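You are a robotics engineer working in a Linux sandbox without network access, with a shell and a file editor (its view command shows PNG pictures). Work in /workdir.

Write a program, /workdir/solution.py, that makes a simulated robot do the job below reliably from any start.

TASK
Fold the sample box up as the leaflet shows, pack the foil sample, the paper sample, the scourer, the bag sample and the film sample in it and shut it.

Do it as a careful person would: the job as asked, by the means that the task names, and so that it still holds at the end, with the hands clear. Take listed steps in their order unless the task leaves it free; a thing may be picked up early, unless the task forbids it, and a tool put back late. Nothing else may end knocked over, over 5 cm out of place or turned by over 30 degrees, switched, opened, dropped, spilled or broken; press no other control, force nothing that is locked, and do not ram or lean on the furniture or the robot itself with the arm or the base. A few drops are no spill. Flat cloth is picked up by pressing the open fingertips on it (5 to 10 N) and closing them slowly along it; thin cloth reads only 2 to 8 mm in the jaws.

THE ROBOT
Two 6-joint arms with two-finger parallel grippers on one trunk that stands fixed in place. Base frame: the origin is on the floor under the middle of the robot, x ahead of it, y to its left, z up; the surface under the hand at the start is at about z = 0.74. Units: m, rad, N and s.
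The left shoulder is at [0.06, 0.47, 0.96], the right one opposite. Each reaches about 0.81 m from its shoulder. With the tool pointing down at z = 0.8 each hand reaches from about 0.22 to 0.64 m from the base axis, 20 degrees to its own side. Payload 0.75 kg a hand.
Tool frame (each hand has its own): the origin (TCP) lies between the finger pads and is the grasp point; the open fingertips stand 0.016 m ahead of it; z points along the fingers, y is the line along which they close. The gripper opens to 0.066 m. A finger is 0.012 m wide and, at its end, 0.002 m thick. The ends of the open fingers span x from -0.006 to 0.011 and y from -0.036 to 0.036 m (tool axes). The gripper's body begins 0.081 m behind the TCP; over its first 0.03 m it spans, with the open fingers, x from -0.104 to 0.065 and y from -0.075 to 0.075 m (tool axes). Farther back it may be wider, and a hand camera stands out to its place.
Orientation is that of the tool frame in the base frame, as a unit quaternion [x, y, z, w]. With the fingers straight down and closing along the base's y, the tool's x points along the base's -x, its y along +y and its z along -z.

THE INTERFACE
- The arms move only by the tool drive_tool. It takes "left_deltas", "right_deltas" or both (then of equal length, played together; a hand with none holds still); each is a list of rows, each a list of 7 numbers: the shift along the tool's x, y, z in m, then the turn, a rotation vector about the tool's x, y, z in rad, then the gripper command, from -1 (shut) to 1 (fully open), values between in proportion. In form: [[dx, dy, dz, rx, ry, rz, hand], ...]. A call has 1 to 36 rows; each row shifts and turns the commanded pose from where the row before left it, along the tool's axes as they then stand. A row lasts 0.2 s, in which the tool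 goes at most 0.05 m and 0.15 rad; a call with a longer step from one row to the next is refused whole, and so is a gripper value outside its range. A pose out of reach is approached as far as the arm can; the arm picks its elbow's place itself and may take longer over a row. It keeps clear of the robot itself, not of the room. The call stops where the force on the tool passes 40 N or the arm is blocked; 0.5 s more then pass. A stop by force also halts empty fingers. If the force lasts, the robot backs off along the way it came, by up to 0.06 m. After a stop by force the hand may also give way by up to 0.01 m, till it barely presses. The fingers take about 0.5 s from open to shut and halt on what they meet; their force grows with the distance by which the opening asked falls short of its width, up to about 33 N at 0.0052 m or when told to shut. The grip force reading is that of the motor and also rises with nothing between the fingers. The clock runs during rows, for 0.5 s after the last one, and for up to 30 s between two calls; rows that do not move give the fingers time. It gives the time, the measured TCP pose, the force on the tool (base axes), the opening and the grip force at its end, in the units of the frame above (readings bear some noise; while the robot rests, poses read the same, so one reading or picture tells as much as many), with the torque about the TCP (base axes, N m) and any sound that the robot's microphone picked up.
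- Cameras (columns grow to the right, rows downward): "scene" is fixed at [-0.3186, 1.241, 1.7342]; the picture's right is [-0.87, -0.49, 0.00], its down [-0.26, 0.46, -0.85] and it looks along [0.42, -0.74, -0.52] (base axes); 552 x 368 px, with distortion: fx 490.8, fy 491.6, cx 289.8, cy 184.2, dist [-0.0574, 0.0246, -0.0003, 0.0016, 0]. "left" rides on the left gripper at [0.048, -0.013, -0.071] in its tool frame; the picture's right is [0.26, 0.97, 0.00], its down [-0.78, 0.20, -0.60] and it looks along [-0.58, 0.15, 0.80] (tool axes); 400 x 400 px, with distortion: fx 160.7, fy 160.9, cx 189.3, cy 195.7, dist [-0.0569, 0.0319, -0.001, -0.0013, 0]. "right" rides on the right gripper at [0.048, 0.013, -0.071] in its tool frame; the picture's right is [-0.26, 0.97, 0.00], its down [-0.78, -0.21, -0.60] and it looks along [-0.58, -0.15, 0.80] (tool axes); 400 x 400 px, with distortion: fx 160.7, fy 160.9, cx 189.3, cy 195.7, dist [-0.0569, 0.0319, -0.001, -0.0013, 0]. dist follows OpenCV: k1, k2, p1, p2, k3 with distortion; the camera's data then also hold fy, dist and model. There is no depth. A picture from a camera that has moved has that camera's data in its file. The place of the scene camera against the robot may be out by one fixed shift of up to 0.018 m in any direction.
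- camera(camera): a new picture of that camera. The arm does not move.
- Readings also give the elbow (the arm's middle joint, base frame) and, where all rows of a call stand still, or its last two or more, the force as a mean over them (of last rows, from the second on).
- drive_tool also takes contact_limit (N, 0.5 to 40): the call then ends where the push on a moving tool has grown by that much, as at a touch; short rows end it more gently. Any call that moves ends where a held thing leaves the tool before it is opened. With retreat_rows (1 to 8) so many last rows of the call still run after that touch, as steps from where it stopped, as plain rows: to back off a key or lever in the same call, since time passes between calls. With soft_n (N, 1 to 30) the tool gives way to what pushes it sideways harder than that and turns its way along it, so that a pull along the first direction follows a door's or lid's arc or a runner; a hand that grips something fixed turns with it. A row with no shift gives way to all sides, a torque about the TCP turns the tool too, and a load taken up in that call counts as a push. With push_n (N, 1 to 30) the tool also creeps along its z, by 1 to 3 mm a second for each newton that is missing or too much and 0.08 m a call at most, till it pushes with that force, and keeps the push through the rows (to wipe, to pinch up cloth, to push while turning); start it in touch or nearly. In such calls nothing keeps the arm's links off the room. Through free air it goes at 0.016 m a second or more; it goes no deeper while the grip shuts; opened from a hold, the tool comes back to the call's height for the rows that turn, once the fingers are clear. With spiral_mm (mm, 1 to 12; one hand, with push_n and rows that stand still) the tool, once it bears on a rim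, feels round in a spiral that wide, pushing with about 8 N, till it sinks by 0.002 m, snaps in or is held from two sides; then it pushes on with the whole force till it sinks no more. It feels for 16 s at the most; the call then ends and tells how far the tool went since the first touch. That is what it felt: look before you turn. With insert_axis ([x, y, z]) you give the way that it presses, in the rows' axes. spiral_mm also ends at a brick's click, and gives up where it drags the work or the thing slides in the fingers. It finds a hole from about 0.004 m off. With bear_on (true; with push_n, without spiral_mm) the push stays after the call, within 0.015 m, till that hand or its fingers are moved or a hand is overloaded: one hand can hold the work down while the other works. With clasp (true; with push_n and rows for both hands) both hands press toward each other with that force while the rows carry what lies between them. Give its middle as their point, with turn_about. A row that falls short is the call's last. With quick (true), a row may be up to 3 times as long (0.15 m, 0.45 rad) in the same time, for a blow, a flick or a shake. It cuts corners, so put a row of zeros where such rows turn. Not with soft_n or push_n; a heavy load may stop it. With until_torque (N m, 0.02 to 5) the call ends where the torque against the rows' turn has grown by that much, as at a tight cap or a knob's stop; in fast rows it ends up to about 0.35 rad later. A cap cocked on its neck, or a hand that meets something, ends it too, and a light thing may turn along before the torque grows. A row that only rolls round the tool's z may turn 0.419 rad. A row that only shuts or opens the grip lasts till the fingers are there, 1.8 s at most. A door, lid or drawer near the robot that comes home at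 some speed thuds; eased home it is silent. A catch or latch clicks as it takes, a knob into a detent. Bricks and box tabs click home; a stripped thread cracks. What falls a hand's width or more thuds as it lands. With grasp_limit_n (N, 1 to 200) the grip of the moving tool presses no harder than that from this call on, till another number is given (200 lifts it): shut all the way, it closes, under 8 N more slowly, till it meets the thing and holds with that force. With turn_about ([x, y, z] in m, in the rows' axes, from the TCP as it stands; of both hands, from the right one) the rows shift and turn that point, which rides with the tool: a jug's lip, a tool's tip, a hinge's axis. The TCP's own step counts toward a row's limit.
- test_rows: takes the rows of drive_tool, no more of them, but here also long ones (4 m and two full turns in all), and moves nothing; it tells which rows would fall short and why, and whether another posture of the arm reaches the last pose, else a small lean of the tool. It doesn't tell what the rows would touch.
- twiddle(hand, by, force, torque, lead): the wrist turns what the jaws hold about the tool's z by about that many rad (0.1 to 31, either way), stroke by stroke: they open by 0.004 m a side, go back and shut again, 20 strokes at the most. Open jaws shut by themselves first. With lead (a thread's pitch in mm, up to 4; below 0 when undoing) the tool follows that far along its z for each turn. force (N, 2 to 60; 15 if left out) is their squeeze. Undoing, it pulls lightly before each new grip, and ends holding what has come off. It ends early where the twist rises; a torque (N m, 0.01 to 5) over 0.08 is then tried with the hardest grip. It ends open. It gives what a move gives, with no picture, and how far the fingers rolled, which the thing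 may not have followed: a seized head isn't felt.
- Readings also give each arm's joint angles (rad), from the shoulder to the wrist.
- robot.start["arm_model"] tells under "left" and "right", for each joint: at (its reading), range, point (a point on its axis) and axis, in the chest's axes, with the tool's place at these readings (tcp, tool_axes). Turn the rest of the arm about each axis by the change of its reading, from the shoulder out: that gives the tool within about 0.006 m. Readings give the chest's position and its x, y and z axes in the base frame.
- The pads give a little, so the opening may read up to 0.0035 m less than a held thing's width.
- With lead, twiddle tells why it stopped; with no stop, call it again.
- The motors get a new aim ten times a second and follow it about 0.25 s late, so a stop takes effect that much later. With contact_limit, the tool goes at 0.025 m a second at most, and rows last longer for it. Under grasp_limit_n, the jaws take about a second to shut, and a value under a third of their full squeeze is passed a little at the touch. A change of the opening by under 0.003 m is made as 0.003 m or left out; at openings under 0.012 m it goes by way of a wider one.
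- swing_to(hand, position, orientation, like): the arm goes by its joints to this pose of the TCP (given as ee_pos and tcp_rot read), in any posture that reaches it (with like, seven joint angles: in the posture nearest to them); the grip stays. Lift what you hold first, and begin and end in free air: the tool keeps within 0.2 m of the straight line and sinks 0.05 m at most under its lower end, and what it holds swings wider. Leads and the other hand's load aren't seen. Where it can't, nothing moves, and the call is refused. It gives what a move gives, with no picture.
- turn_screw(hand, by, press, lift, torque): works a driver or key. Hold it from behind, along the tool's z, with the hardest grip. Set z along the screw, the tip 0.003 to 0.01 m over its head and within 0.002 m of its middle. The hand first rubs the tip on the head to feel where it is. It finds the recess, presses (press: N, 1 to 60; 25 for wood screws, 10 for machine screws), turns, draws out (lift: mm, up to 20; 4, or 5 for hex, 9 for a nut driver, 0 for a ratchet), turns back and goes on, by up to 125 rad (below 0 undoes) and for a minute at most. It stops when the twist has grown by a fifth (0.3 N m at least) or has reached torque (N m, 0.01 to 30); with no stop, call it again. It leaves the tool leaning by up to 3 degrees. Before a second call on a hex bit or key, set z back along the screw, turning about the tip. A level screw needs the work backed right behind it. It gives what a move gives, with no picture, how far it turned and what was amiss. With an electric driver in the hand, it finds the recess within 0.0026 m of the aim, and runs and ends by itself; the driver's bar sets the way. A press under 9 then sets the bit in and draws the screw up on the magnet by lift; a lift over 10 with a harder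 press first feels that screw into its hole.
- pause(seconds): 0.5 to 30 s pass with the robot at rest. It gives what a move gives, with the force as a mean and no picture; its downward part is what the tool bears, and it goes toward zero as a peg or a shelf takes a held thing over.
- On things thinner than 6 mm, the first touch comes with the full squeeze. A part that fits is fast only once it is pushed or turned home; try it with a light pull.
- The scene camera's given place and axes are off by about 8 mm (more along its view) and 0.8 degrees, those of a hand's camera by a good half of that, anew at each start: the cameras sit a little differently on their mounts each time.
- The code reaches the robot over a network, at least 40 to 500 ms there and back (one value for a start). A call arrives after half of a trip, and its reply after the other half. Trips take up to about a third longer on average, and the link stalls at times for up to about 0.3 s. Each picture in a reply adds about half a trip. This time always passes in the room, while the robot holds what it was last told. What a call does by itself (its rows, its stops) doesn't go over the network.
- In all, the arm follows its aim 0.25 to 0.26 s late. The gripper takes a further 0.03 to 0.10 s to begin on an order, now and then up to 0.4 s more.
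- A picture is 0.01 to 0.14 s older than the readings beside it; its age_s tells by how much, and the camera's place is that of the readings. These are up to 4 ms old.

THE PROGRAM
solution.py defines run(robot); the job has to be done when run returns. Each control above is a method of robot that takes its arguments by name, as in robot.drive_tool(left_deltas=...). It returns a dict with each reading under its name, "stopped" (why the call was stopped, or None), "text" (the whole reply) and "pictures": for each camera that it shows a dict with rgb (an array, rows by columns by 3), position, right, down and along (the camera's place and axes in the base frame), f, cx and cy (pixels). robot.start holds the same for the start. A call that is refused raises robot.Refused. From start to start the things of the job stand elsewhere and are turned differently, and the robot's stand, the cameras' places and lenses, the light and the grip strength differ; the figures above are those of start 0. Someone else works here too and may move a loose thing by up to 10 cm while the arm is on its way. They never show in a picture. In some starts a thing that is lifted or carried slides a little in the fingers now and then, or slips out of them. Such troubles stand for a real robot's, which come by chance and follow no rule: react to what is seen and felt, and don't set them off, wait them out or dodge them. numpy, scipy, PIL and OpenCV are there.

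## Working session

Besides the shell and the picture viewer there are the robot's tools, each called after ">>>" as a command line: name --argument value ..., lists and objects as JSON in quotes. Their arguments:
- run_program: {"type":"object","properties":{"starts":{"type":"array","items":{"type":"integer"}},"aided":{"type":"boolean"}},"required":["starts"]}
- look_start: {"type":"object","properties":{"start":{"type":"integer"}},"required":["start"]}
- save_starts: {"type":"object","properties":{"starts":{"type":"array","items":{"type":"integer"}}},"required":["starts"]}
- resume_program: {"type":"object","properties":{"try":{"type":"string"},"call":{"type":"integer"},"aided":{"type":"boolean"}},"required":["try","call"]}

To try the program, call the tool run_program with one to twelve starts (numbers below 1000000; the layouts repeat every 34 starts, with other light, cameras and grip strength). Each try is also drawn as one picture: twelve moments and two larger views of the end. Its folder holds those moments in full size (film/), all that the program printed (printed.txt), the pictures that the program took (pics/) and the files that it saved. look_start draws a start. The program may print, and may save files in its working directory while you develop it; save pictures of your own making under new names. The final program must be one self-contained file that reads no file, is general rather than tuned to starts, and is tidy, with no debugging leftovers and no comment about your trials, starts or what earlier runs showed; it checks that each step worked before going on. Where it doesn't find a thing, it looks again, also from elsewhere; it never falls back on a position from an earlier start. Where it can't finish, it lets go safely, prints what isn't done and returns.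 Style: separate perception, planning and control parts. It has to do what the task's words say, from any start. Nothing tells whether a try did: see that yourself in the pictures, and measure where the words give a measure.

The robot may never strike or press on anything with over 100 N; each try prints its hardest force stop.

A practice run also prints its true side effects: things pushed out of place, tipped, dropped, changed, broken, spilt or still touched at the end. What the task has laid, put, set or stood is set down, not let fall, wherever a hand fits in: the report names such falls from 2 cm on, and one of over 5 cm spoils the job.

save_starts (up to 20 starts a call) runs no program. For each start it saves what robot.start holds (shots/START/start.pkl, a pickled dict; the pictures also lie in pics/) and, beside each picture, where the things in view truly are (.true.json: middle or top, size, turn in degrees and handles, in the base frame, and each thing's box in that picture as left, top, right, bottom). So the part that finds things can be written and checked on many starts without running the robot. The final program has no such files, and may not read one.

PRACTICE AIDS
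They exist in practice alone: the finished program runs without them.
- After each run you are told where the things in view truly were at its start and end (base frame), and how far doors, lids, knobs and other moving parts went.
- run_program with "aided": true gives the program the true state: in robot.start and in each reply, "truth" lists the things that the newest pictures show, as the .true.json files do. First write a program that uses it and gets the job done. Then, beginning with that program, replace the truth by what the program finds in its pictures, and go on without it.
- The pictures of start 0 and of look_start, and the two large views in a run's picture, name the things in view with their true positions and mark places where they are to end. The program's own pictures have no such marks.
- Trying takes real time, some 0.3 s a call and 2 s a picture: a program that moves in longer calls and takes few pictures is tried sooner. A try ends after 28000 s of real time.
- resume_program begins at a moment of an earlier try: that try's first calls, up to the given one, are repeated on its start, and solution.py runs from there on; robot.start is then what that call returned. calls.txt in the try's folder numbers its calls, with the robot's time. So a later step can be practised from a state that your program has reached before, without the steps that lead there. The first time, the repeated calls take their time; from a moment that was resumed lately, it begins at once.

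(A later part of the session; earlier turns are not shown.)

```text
truly, at the start (base frame, m): sample box middle [0.402, 0.035, 0.741], turned -178.0 degrees; foil sample middle [0.289, 0.366, 0.751], turned -47.0 degrees; sample box inside top [0.402, 0.034, 0.743], turned -178.0 degrees; paper sample middle [0.447, 0.398, 0.751], turned 17.0 degrees; scourer middle [0.51, -0.514, 0.751], turned 65.0 degrees; bag sample middle [0.29, -0.388, 0.753], turned -31.0 degrees; film sample middle [0.573, -0.345, 0.753], turned 13.0 degrees; sample box lid flap middle [0.415, -0.3, 0.741], turned to 0.0 degrees (shut 90.0, open 0.0); sample box lid middle [0.411, -0.193, 0.741], turned to 0.0 degrees (shut 90.0, open 0.0); sample box front wall middle [0.397, 0.152, 0.741], turned to -0.0 degrees (shut 90.0, open 0.0); sample box right front ear middle [0.261, 0.145, 0.741], turned to -0.0 degrees (shut 90.0, open 0.0); sample box wall top middle [0.396, 0.183, 0.741], turned to -0.0 degrees (shut 90.0, open 0.0); sample box left lid wing middle [0.537, -0.191, 0.741], turned to 0.0 degrees (shut 90.0, open 0.0); sample box right side middle [0.265, 0.03, 0.741], turned to 0.0 degrees (shut 90.0, open 0.0); sample box inner wall middle [0.395, 0.213, 0.741], turned to -0.0 degrees (shut 90.0, open 0.0); sample box right lid wing middle [0.285, -0.201, 0.741], turned to 0.0 degrees (shut 90.0, open 0.0)
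truly, at the end (base frame, m): sample box middle [0.396, 0.029, 0.741], turned 180.0 degrees; foil sample middle [0.463, 0.018, 0.754], turned 89.0 degrees; sample box inside top [0.396, 0.027, 0.743], turned 180.0 degrees; paper sample middle [0.416, 0.012, 0.754], turned 90.0 degrees; sample box wall top middle [0.397, 0.115, 0.797], turned to 82.0 degrees (shut 90.0, open 0.0); sample box front wall middle [0.397, 0.118, 0.769], turned to 89.6 degrees (shut 90.0, open 0.0); sample box inner wall middle [0.397, 0.111, 0.77], turned to 98.4 degrees (shut 90.0, open 0.0); sample box back wall middle [0.396, -0.062, 0.769], turned to 87.7 degrees (shut 90.0, open 0.0); sample box right back ear middle [0.316, -0.057, 0.769], turned to 89.5 degrees (shut 90.0, open 0.0); sample box lid middle [0.396, 0.021, 0.795], turned to 93.0 degrees (shut 90.0, open 0.0); sample box left back ear middle [0.476, -0.058, 0.769], turned to 89.5 degrees (shut 90.0, open 0.0); sample box right lid wing middle [0.291, 0.025, 0.774], turned to 88.5 degrees (shut 90.0, open 0.0); sample box right side middle [0.287, 0.029, 0.769], turned to 89.4 degrees (shut 90.0, open 0.0); sample box left lid wing middle [0.501, 0.024, 0.774], turned to 88.3 degrees (shut 90.0, open 0.0); sample box left side middle [0.506, 0.028, 0.769], turned to 89.4 degrees (shut 90.0, open 0.0); guide bar middle [0.539, 0.669, 0.751], turned 0.0 degrees
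truly, parts that move: sample box lid flap turns from 90 (shut) to 0 (open) degrees: 0 at the start, 0 to 112.3 on the way, 85.5 at the end; sample box lid turns from 90 (shut) to 0 (open) degrees: 0 at the start, -1.4 to 93 on the way, 93 at the end; sample box front wall turns from 90 (shut) to 0 (open) degrees: -0 at the start, -0.1 to 90.5 on the way, 89.6 at the end; sample box right front ear turns from 90 (shut) to 0 (open) degrees: -0 at the start, -73.1 to 172 on the way, 89.6 at the end; sample box wall top turns from 90 (shut) to 0 (open) degrees: -0 at the start, -0 to 84.2 on the way, 82 at the end; sample box left lid wing turns from 90 (shut) to 0 (open) degrees: 0 at the start, 0 to 172 on the way, 88.3 at the end; sample box right side turns from 90 (shut) to 0 (open) degrees: 0 at the start, 0 to 160.3 on the way, 89.4 at the end; sample box inner wall turns from 90 (shut) to 0 (open) degrees: -0 at the start, -0.1 to 134 on the way, 98.4 at the end
Backing off: the paper sample has slipped out
The box is folded, packed and shut.

start 372: the program ran to its end; ended at 1497 s after 974 calls; force stops 1, the hardest at 40 N; side effects: none; picture: runs/110_start372/film.png
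truly, at the start (base frame, m): sample box middle [0.448, 0.053, 0.741], turned 175.0 degrees; foil sample middle [0.294, 0.334, 0.751], turned 67.0 degrees; sample box inside top [0.447, 0.052, 0.743], turned 175.0 degrees; paper sample middle [0.421, 0.419, 0.751], turned 57.0 degrees; scourer middle [0.48, -0.469, 0.751], turned -12.0 degrees; bag sample middle [0.279, -0.374, 0.753], turned 6.0 degrees; film sample middle [0.494, -0.352, 0.753], turned 4.0 degrees; sample box lid flap middle [0.419, -0.281, 0.741], turned to 0.0 degrees (shut 90.0, open 0.0); sample box lid middle [0.428, -0.174, 0.741], turned to 0.0 degrees (shut 90.0, open 0.0); sample box right side middle [0.311, 0.065, 0.741], turned to 0.0 degrees (shut 90.0, open 0.0); sample box left lid wing middle [0.554, -0.188, 0.741], turned to 0.0 degrees (shut 90.0, open 0.0); sample box right front ear middle [0.321, 0.179, 0.741], turned to -0.0 degrees (shut 90.0, open 0.0); sample box right lid wing middle [0.303, -0.167, 0.741], turned to 0.0 degrees (shut 90.0, open 0.0); sample box right back ear middle [0.302, -0.05, 0.741], turned to 0.0 degrees (shut 90.0, open 0.0); sample box front wall middle [0.457, 0.17, 0.741], turned to -0.0 degrees (shut 90.0, open 0.0); sample box wall top middle [0.46, 0.2, 0.741], turned to -0.0 degrees (shut 90.0, open 0.0)
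truly, at the end (base frame, m): sample box middle [0.394, 0.04, 0.741], turned -178.0 degrees; foil sample middle [0.46, 0.029, 0.754], turned 92.0 degrees; sample box inside top [0.394, 0.039, 0.743], turned -178.0 degrees; paper sample middle [0.413, 0.03, 0.754], turned 93.0 degrees; sample box wall top middle [0.391, 0.126, 0.797], turned to 75.8 degrees (shut 90.0, open 0.0); sample box inner wall middle [0.391, 0.123, 0.771], turned to 104.4 degrees (shut 90.0, open 0.0); sample box back wall middle [0.397, -0.05, 0.769], turned to 87.7 degrees (shut 90.0, open 0.0); sample box right back ear middle [0.317, -0.048, 0.769], turned to 89.7 degrees (shut 90.0, open 0.0); sample box lid middle [0.394, 0.033, 0.796], turned to 92.7 degrees (shut 90.0, open 0.0); sample box left back ear middle [0.477, -0.043, 0.769], turned to 89.6 degrees (shut 90.0, open 0.0); sample box right lid wing middle [0.29, 0.033, 0.774], turned to 89.7 degrees (shut 90.0, open 0.0); sample box right side middle [0.285, 0.037, 0.769], turned to 89.4 degrees (shut 90.0, open 0.0); sample box left lid wing middle [0.499, 0.04, 0.774], turned to 88.7 degrees (shut 90.0, open 0.0); sample box left side middle [0.503, 0.044, 0.769], turned to 89.4 degrees (shut 90.0, open 0.0); guide bar middle [0.539, 0.669, 0.751], turned 0.0 degrees; leaflet middle [0.742, -0.113, 0.873], turned -98.0 degrees
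truly, parts that move: sample box lid flap turns from 90 (shut) to 0 (open) degrees: 0 at the start, 0 to 107 on the way, 85.8 at the end; sample box lid turns from 90 (shut) to 0 (open) degrees: 0 at the start, -1.3 to 92.7 on the way, 92.7 at the end; sample box right side turns from 90 (shut) to 0 (open) degrees: 0 at the start, 0 to 160.8 on the way, 89.4 at the end; sample box left lid wing turns from 90 (shut) to 0 (open) degrees: 0 at the start, 0 to 172 on the way, 88.7 at the end; sample box right front ear turns from 90 (shut) to 0 (open) degrees: -0 at the start, -75.4 to 172 on the way, 89.6 at the end; sample box right lid wing turns from 90 (shut) to 0 (open) degrees: 0 at the start, 0 to 171.3 on the way, 89.7 at the end; sample box right back ear turns from 90 (shut) to 0 (open) degrees: 0 at the start, -75.3 to 169.1 on the way, 89.7 at the end; sample box front wall turns from 90 (shut) to 0 (open) degrees: -0 at the start, -0.1 to 90.6 on the way, 89.7 at the end
Backing off: stopped in row 2 (left hand): the force on the tool passed its limit at 40 N (the readings are from after the stop); the commanded pose is now the measured one
Backing off: right hand out of reach, approached as far as the arm can: row 4 (row 4: the arm would meet the robot's body; short by 0.005 m and 0.0 rad)
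The box is folded, packed and shut.

start 373: the program ran to its end; ended at 1112 s after 712 calls; force stops 0; side effects: none; picture: runs/110_start373/film.png
truly, at the start (base frame, m): sample box middle [0.447, 0.021, 0.742], turned -173.0 degrees; foil sample middle [0.5, 0.424, 0.751], turned -78.0 degrees; sample box inside top [0.447, 0.02, 0.743], turned -173.0 degrees; paper sample middle [0.436, 0.3, 0.751], turned 17.0 degrees; scourer middle [0.569, -0.506, 0.751], turned -99.0 degrees; bag sample middle [0.32, -0.393, 0.753], turned 11.0 degrees; film sample middle [0.587, -0.399, 0.753], turned -6.0 degrees; sample box right front ear middle [0.296, 0.118, 0.742], turned to 0.0 degrees (shut 90.0, open 0.0); sample box right lid wing middle [0.352, -0.225, 0.741], turned to 0.0 degrees (shut 90.0, open 0.0); sample box right side middle [0.311, 0.004, 0.742], turned to 0.0 degrees (shut 90.0, open 0.0); sample box lid flap middle [0.49, -0.311, 0.742], turned to 0.0 degrees (shut 90.0, open 0.0); sample box lid middle [0.476, -0.205, 0.741], turned to 0.0 degrees (shut 90.0, open 0.0); sample box front wall middle [0.432, 0.137, 0.741], turned to 0.0 degrees (shut 90.0, open 0.0); sample box right back ear middle [0.326, -0.111, 0.742], turned to 0.0 degrees (shut 90.0, open 0.0); sample box wall top middle [0.428, 0.168, 0.741], turned to 0.0 degrees (shut 90.0, open 0.0); sample box back wall middle [0.462, -0.094, 0.741], turned to -0.0 degrees (shut 90.0, open 0.0)
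truly, at the end (base frame, m): sample box middle [0.388, 0.036, 0.741], turned -179.0 degrees; foil sample middle [0.453, 0.029, 0.754], turned -89.0 degrees; sample box inside top [0.388, 0.034, 0.743], turned -179.0 degrees; paper sample middle [0.408, 0.02, 0.754], turned 92.0 degrees; sample box wall top middle [0.387, 0.122, 0.797], turned to 79.9 degrees (shut 90.0, open 0.0); sample box front wall middle [0.387, 0.125, 0.769], turned to 89.6 degrees (shut 90.0, open 0.0); sample box inner wall middle [0.387, 0.118, 0.771], turned to 100.5 degrees (shut 90.0, open 0.0); sample box back wall middle [0.39, -0.055, 0.769], turned to 87.7 degrees (shut 90.0, open 0.0); sample box right back ear middle [0.31, -0.052, 0.769], turned to 89.6 degrees (shut 90.0, open 0.0); sample box lid middle [0.389, 0.029, 0.796], turned to 92.9 degrees (shut 90.0, open 0.0); sample box left back ear middle [0.47, -0.049, 0.769], turned to 89.5 degrees (shut 90.0, open 0.0); sample box right lid wing middle [0.284, 0.03, 0.774], turned to 89.7 degrees (shut 90.0, open 0.0); sample box right side middle [0.279, 0.034, 0.769], turned to 89.4 degrees (shut 90.0, open 0.0); sample box left lid wing middle [0.494, 0.034, 0.774], turned to 88.3 degrees (shut 90.0, open 0.0); sample box left side middle [0.498, 0.038, 0.769], turned to 89.4 degrees (shut 90.0, open 0.0)
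truly, parts that move: sample box right front ear turns from 90 (shut) to 0 (open) degrees: 0 at the start, -73.9 to 172 on the way, 89.6 at the end; sample box right lid wing turns from 90 (shut) to 0 (open) degrees: 0 at the start, 0 to 171.6 on the way, 89.7 at the end; sample box right side turns from 90 (shut) to 0 (open) degrees: 0 at the start, 0 to 160.3 on the way, 89.4 at the end; sample box lid flap turns from 90 (shut) to 0 (open) degrees: 0 at the start, 0 to 110.1 on the way, 85.7 at the end; sample box lid turns from 90 (shut) to 0 (open) degrees: 0 at the start, -1.4 to 92.9 on the way, 92.9 at the end; sample box front wall turns from 90 (shut) to 0 (open) degrees: 0 at the start, -0.1 to 90.5 on the way, 89.6 at the end; sample box right back ear turns from 90 (shut) to 0 (open) degrees: 0 at the start, -73.8 to 172 on the way, 89.6 at the end; sample box wall top turns from 90 (shut) to 0 (open) degrees: 0 at the start, -0.1 to 81.6 on the way, 79.9 at the end
The box is folded, packed and shut.
```

```bash
cd /workdir; cat dev/sheet.py; python3 dev/sheet.py 110_; md5sum solution.py runs/110_start372/solution.py
```

```text
"""python3 dev/sheet.py RUNPREFIX: the last open view, the last view and the final scene of each try"""
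from PIL import Image, ImageDraw
import glob,re,sys
runs=sorted(glob.glob(f'/workdir/runs/{sys.argv[1]}_*'))
for part in range(0,len(runs),6):
    W=Image.new('RGB',(2*(2*330+330),3*330))
    for i,d in enumerate(runs[part:part+6]):
        fs=sorted(glob.glob(d+'/pics/*_right.png'),key=lambda f:int(re.findall(r'(\d+)_\w+\.png',f)[0]))
        a=Image.open(fs[-3]).convert('RGB').crop((60,0,320,260)).resize((330,330),Image.LANCZOS)
        b=Image.open(fs[-1]).convert('RGB').crop((60,0,320,260)).resize((330,330),Image.LANCZOS)
        c=Image.open(sorted(glob.glob(d+'/film/*.png'))[-1]).convert('RGB'); w,h=c.size
        c=c.crop(((w-h)//2,0,(w+h)//2,h)).resize((330,330),Image.LANCZOS)
        x,y=990*(i%2),330*(i//2)
        for k,m in enumerate((a,b,c)): W.paste(m,(x+330*k,y))
        ImageDraw.Draw(W).text((x+4,y+4),d.split('_')[-1],fill='yellow',font_size=20)
    W.save(f'/workdir/tmp/m{part//6}.png')
dcf5a55e55aa9c59cd95693b652f07f3  solution.py
dcf5a55e55aa9c59cd95693b652f07f3  runs/110_start372/solution.py
```

```bash
cd /workdir; python3 dev/sheet.py 110; ls -la tmp/m0.png tmp/m1.png
```

```text
-rw-r--r-- 1 agent agent 2275362 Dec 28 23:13 tmp/m0.png
-rw-r--r-- 1 agent agent 2198960 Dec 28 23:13 tmp/m1.png
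```

View /workdir/tmp/m0.png

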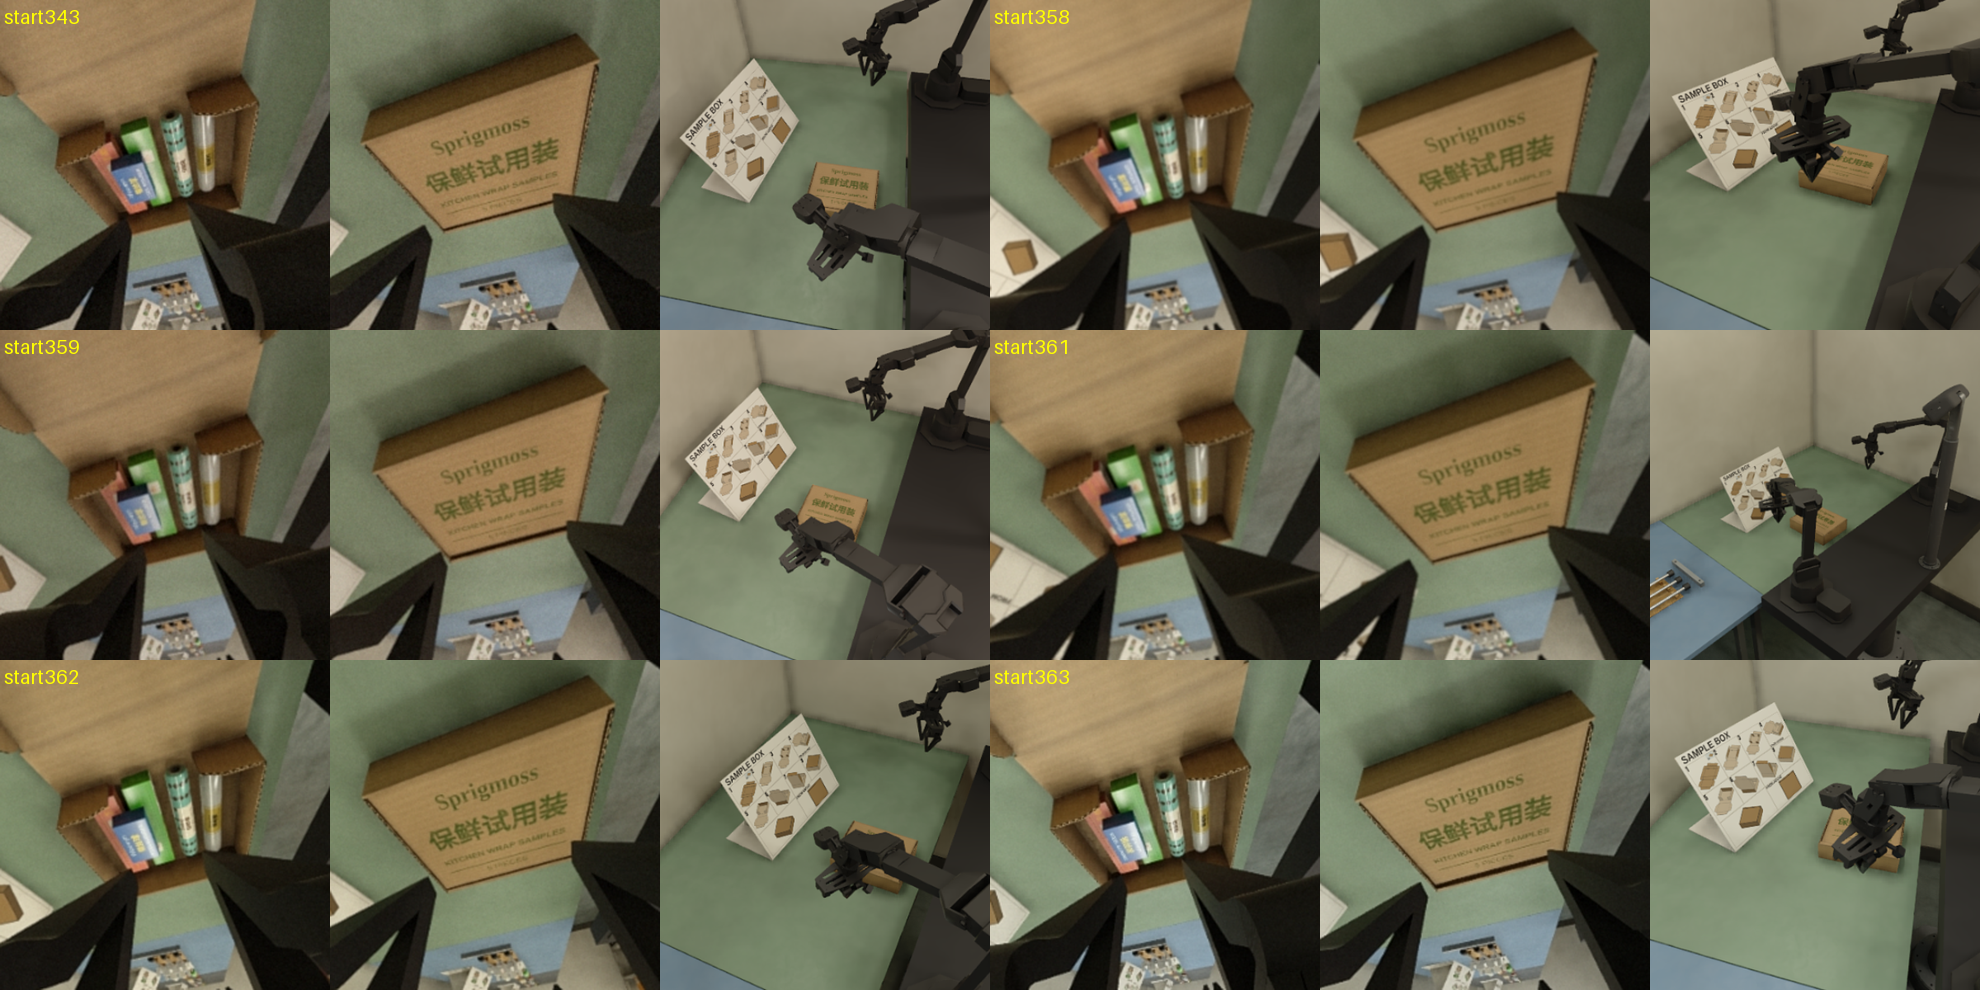

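View /workdir/tmp/m1.png

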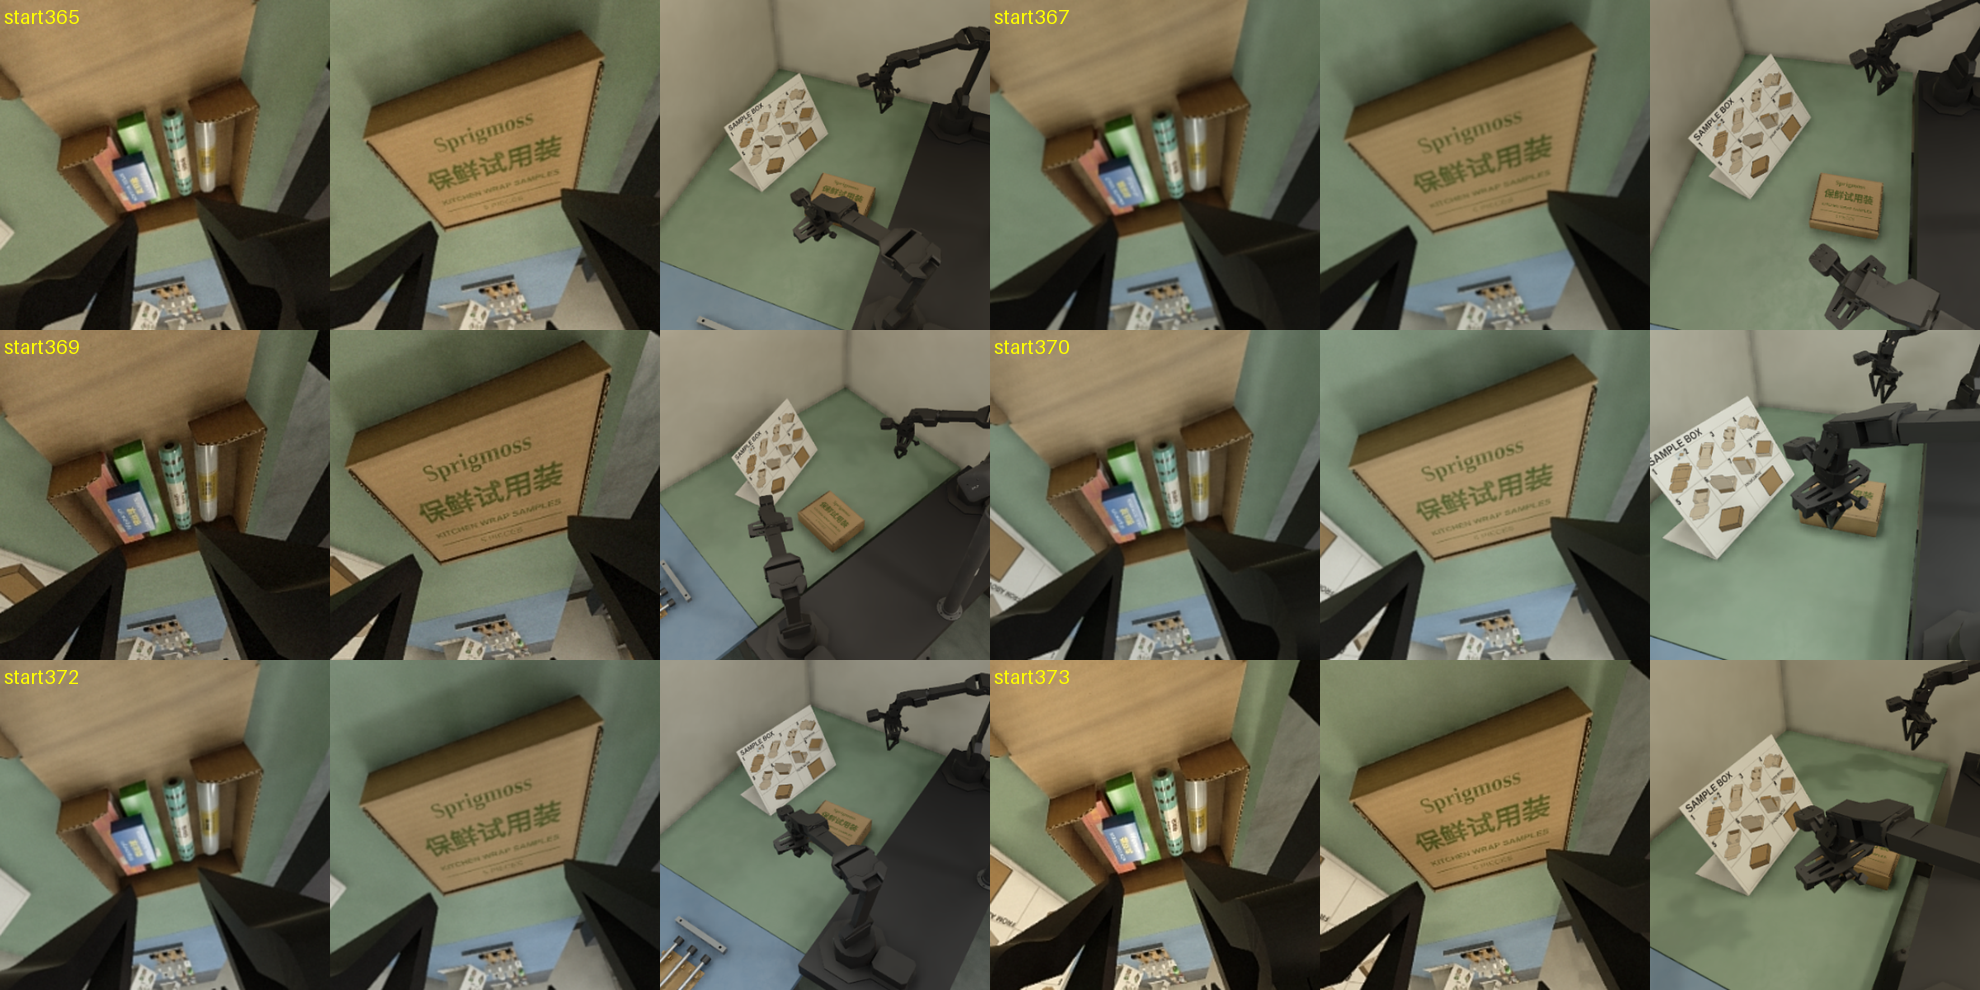

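```bash
cd /workdir; cmp solution.py runs/110_start373/solution.py && echo "same file as tried"; grep -n -E "^(import|from) " solution.py; grep -n "print(" solution.py; grep -n -i -E "\bopen\(|truth|pickle|\.npy|\.json|todo|debug|earlier run|my tr|start [0-9]" solution.py; sed -n 1,22p solution.py; grep -n "^# [A-Z]" solution.py | cut -c1-90 | head -30
```

```text
same file as tried
9:import contextlib
10:import itertools
11:import re
12:from collections import namedtuple
13:from functools import lru_cache
15:import cv2
16:import numpy as np
17:from scipy.ndimage import map_coordinates
18:from scipy.spatial.transform import Rotation
821:def footprint(kind, place, margin=0):
831:            for point in footprint(kind, place)]
860:        under = footprint(kind, place)
861:        return (under[:, 0].min() > 270 and is_bare(footprint(kind, place, 12))
1664:                print("Backing off:", reason)
1878:            self.until(lambda: clearances(footprint(kind, self.lying[kind]), barred).min() > 0,
2063:            print(f"Could not {name}: {trouble}.")
2064:            print("Not done:", "; ".join(name for name, _ in steps[number:]))
2068:    print("The box is folded, packed and shut.")
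"""Folds the sample box, packs the five samples into it and shuts it.

Lengths are in millimetres, forces in newtons and angles in degrees, except joint angles (radians).
Poses are 4 x 4 matrices in the base frame. The box frame stands on the table under the middle of the
box's floor, with y toward the front wall, x away from the robot and z up.

Parts: geometry, models (arm, box, samples), perception, planning, control, and the job itself.
"""
import contextlib
import itertools
import re
from collections import namedtuple
from functools import lru_cache

import cv2
import numpy as np
from scipy.ndimage import map_coordinates
from scipy.spatial.transform import Rotation


class Trouble(Exception):
    """A step did not work out."""
26:# Geometry
120:# Models
336:# Perception
644:# Planning
871:# Control
1100:# Moves on the box
1529:# Moves with a sample
1570:# The job
1573:# The box is worked on at three places, each within reach of both hands: near the rob
1579:# Tool poses (x, y, height, azimuth, lean, spin) over the flat blank that differ enou
1590:# Views for finding samples (x, y, azimuth, lean): first the usual ones, then those f
1597:# Views of the box, one from over the part of interest and one from across the box: t
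```

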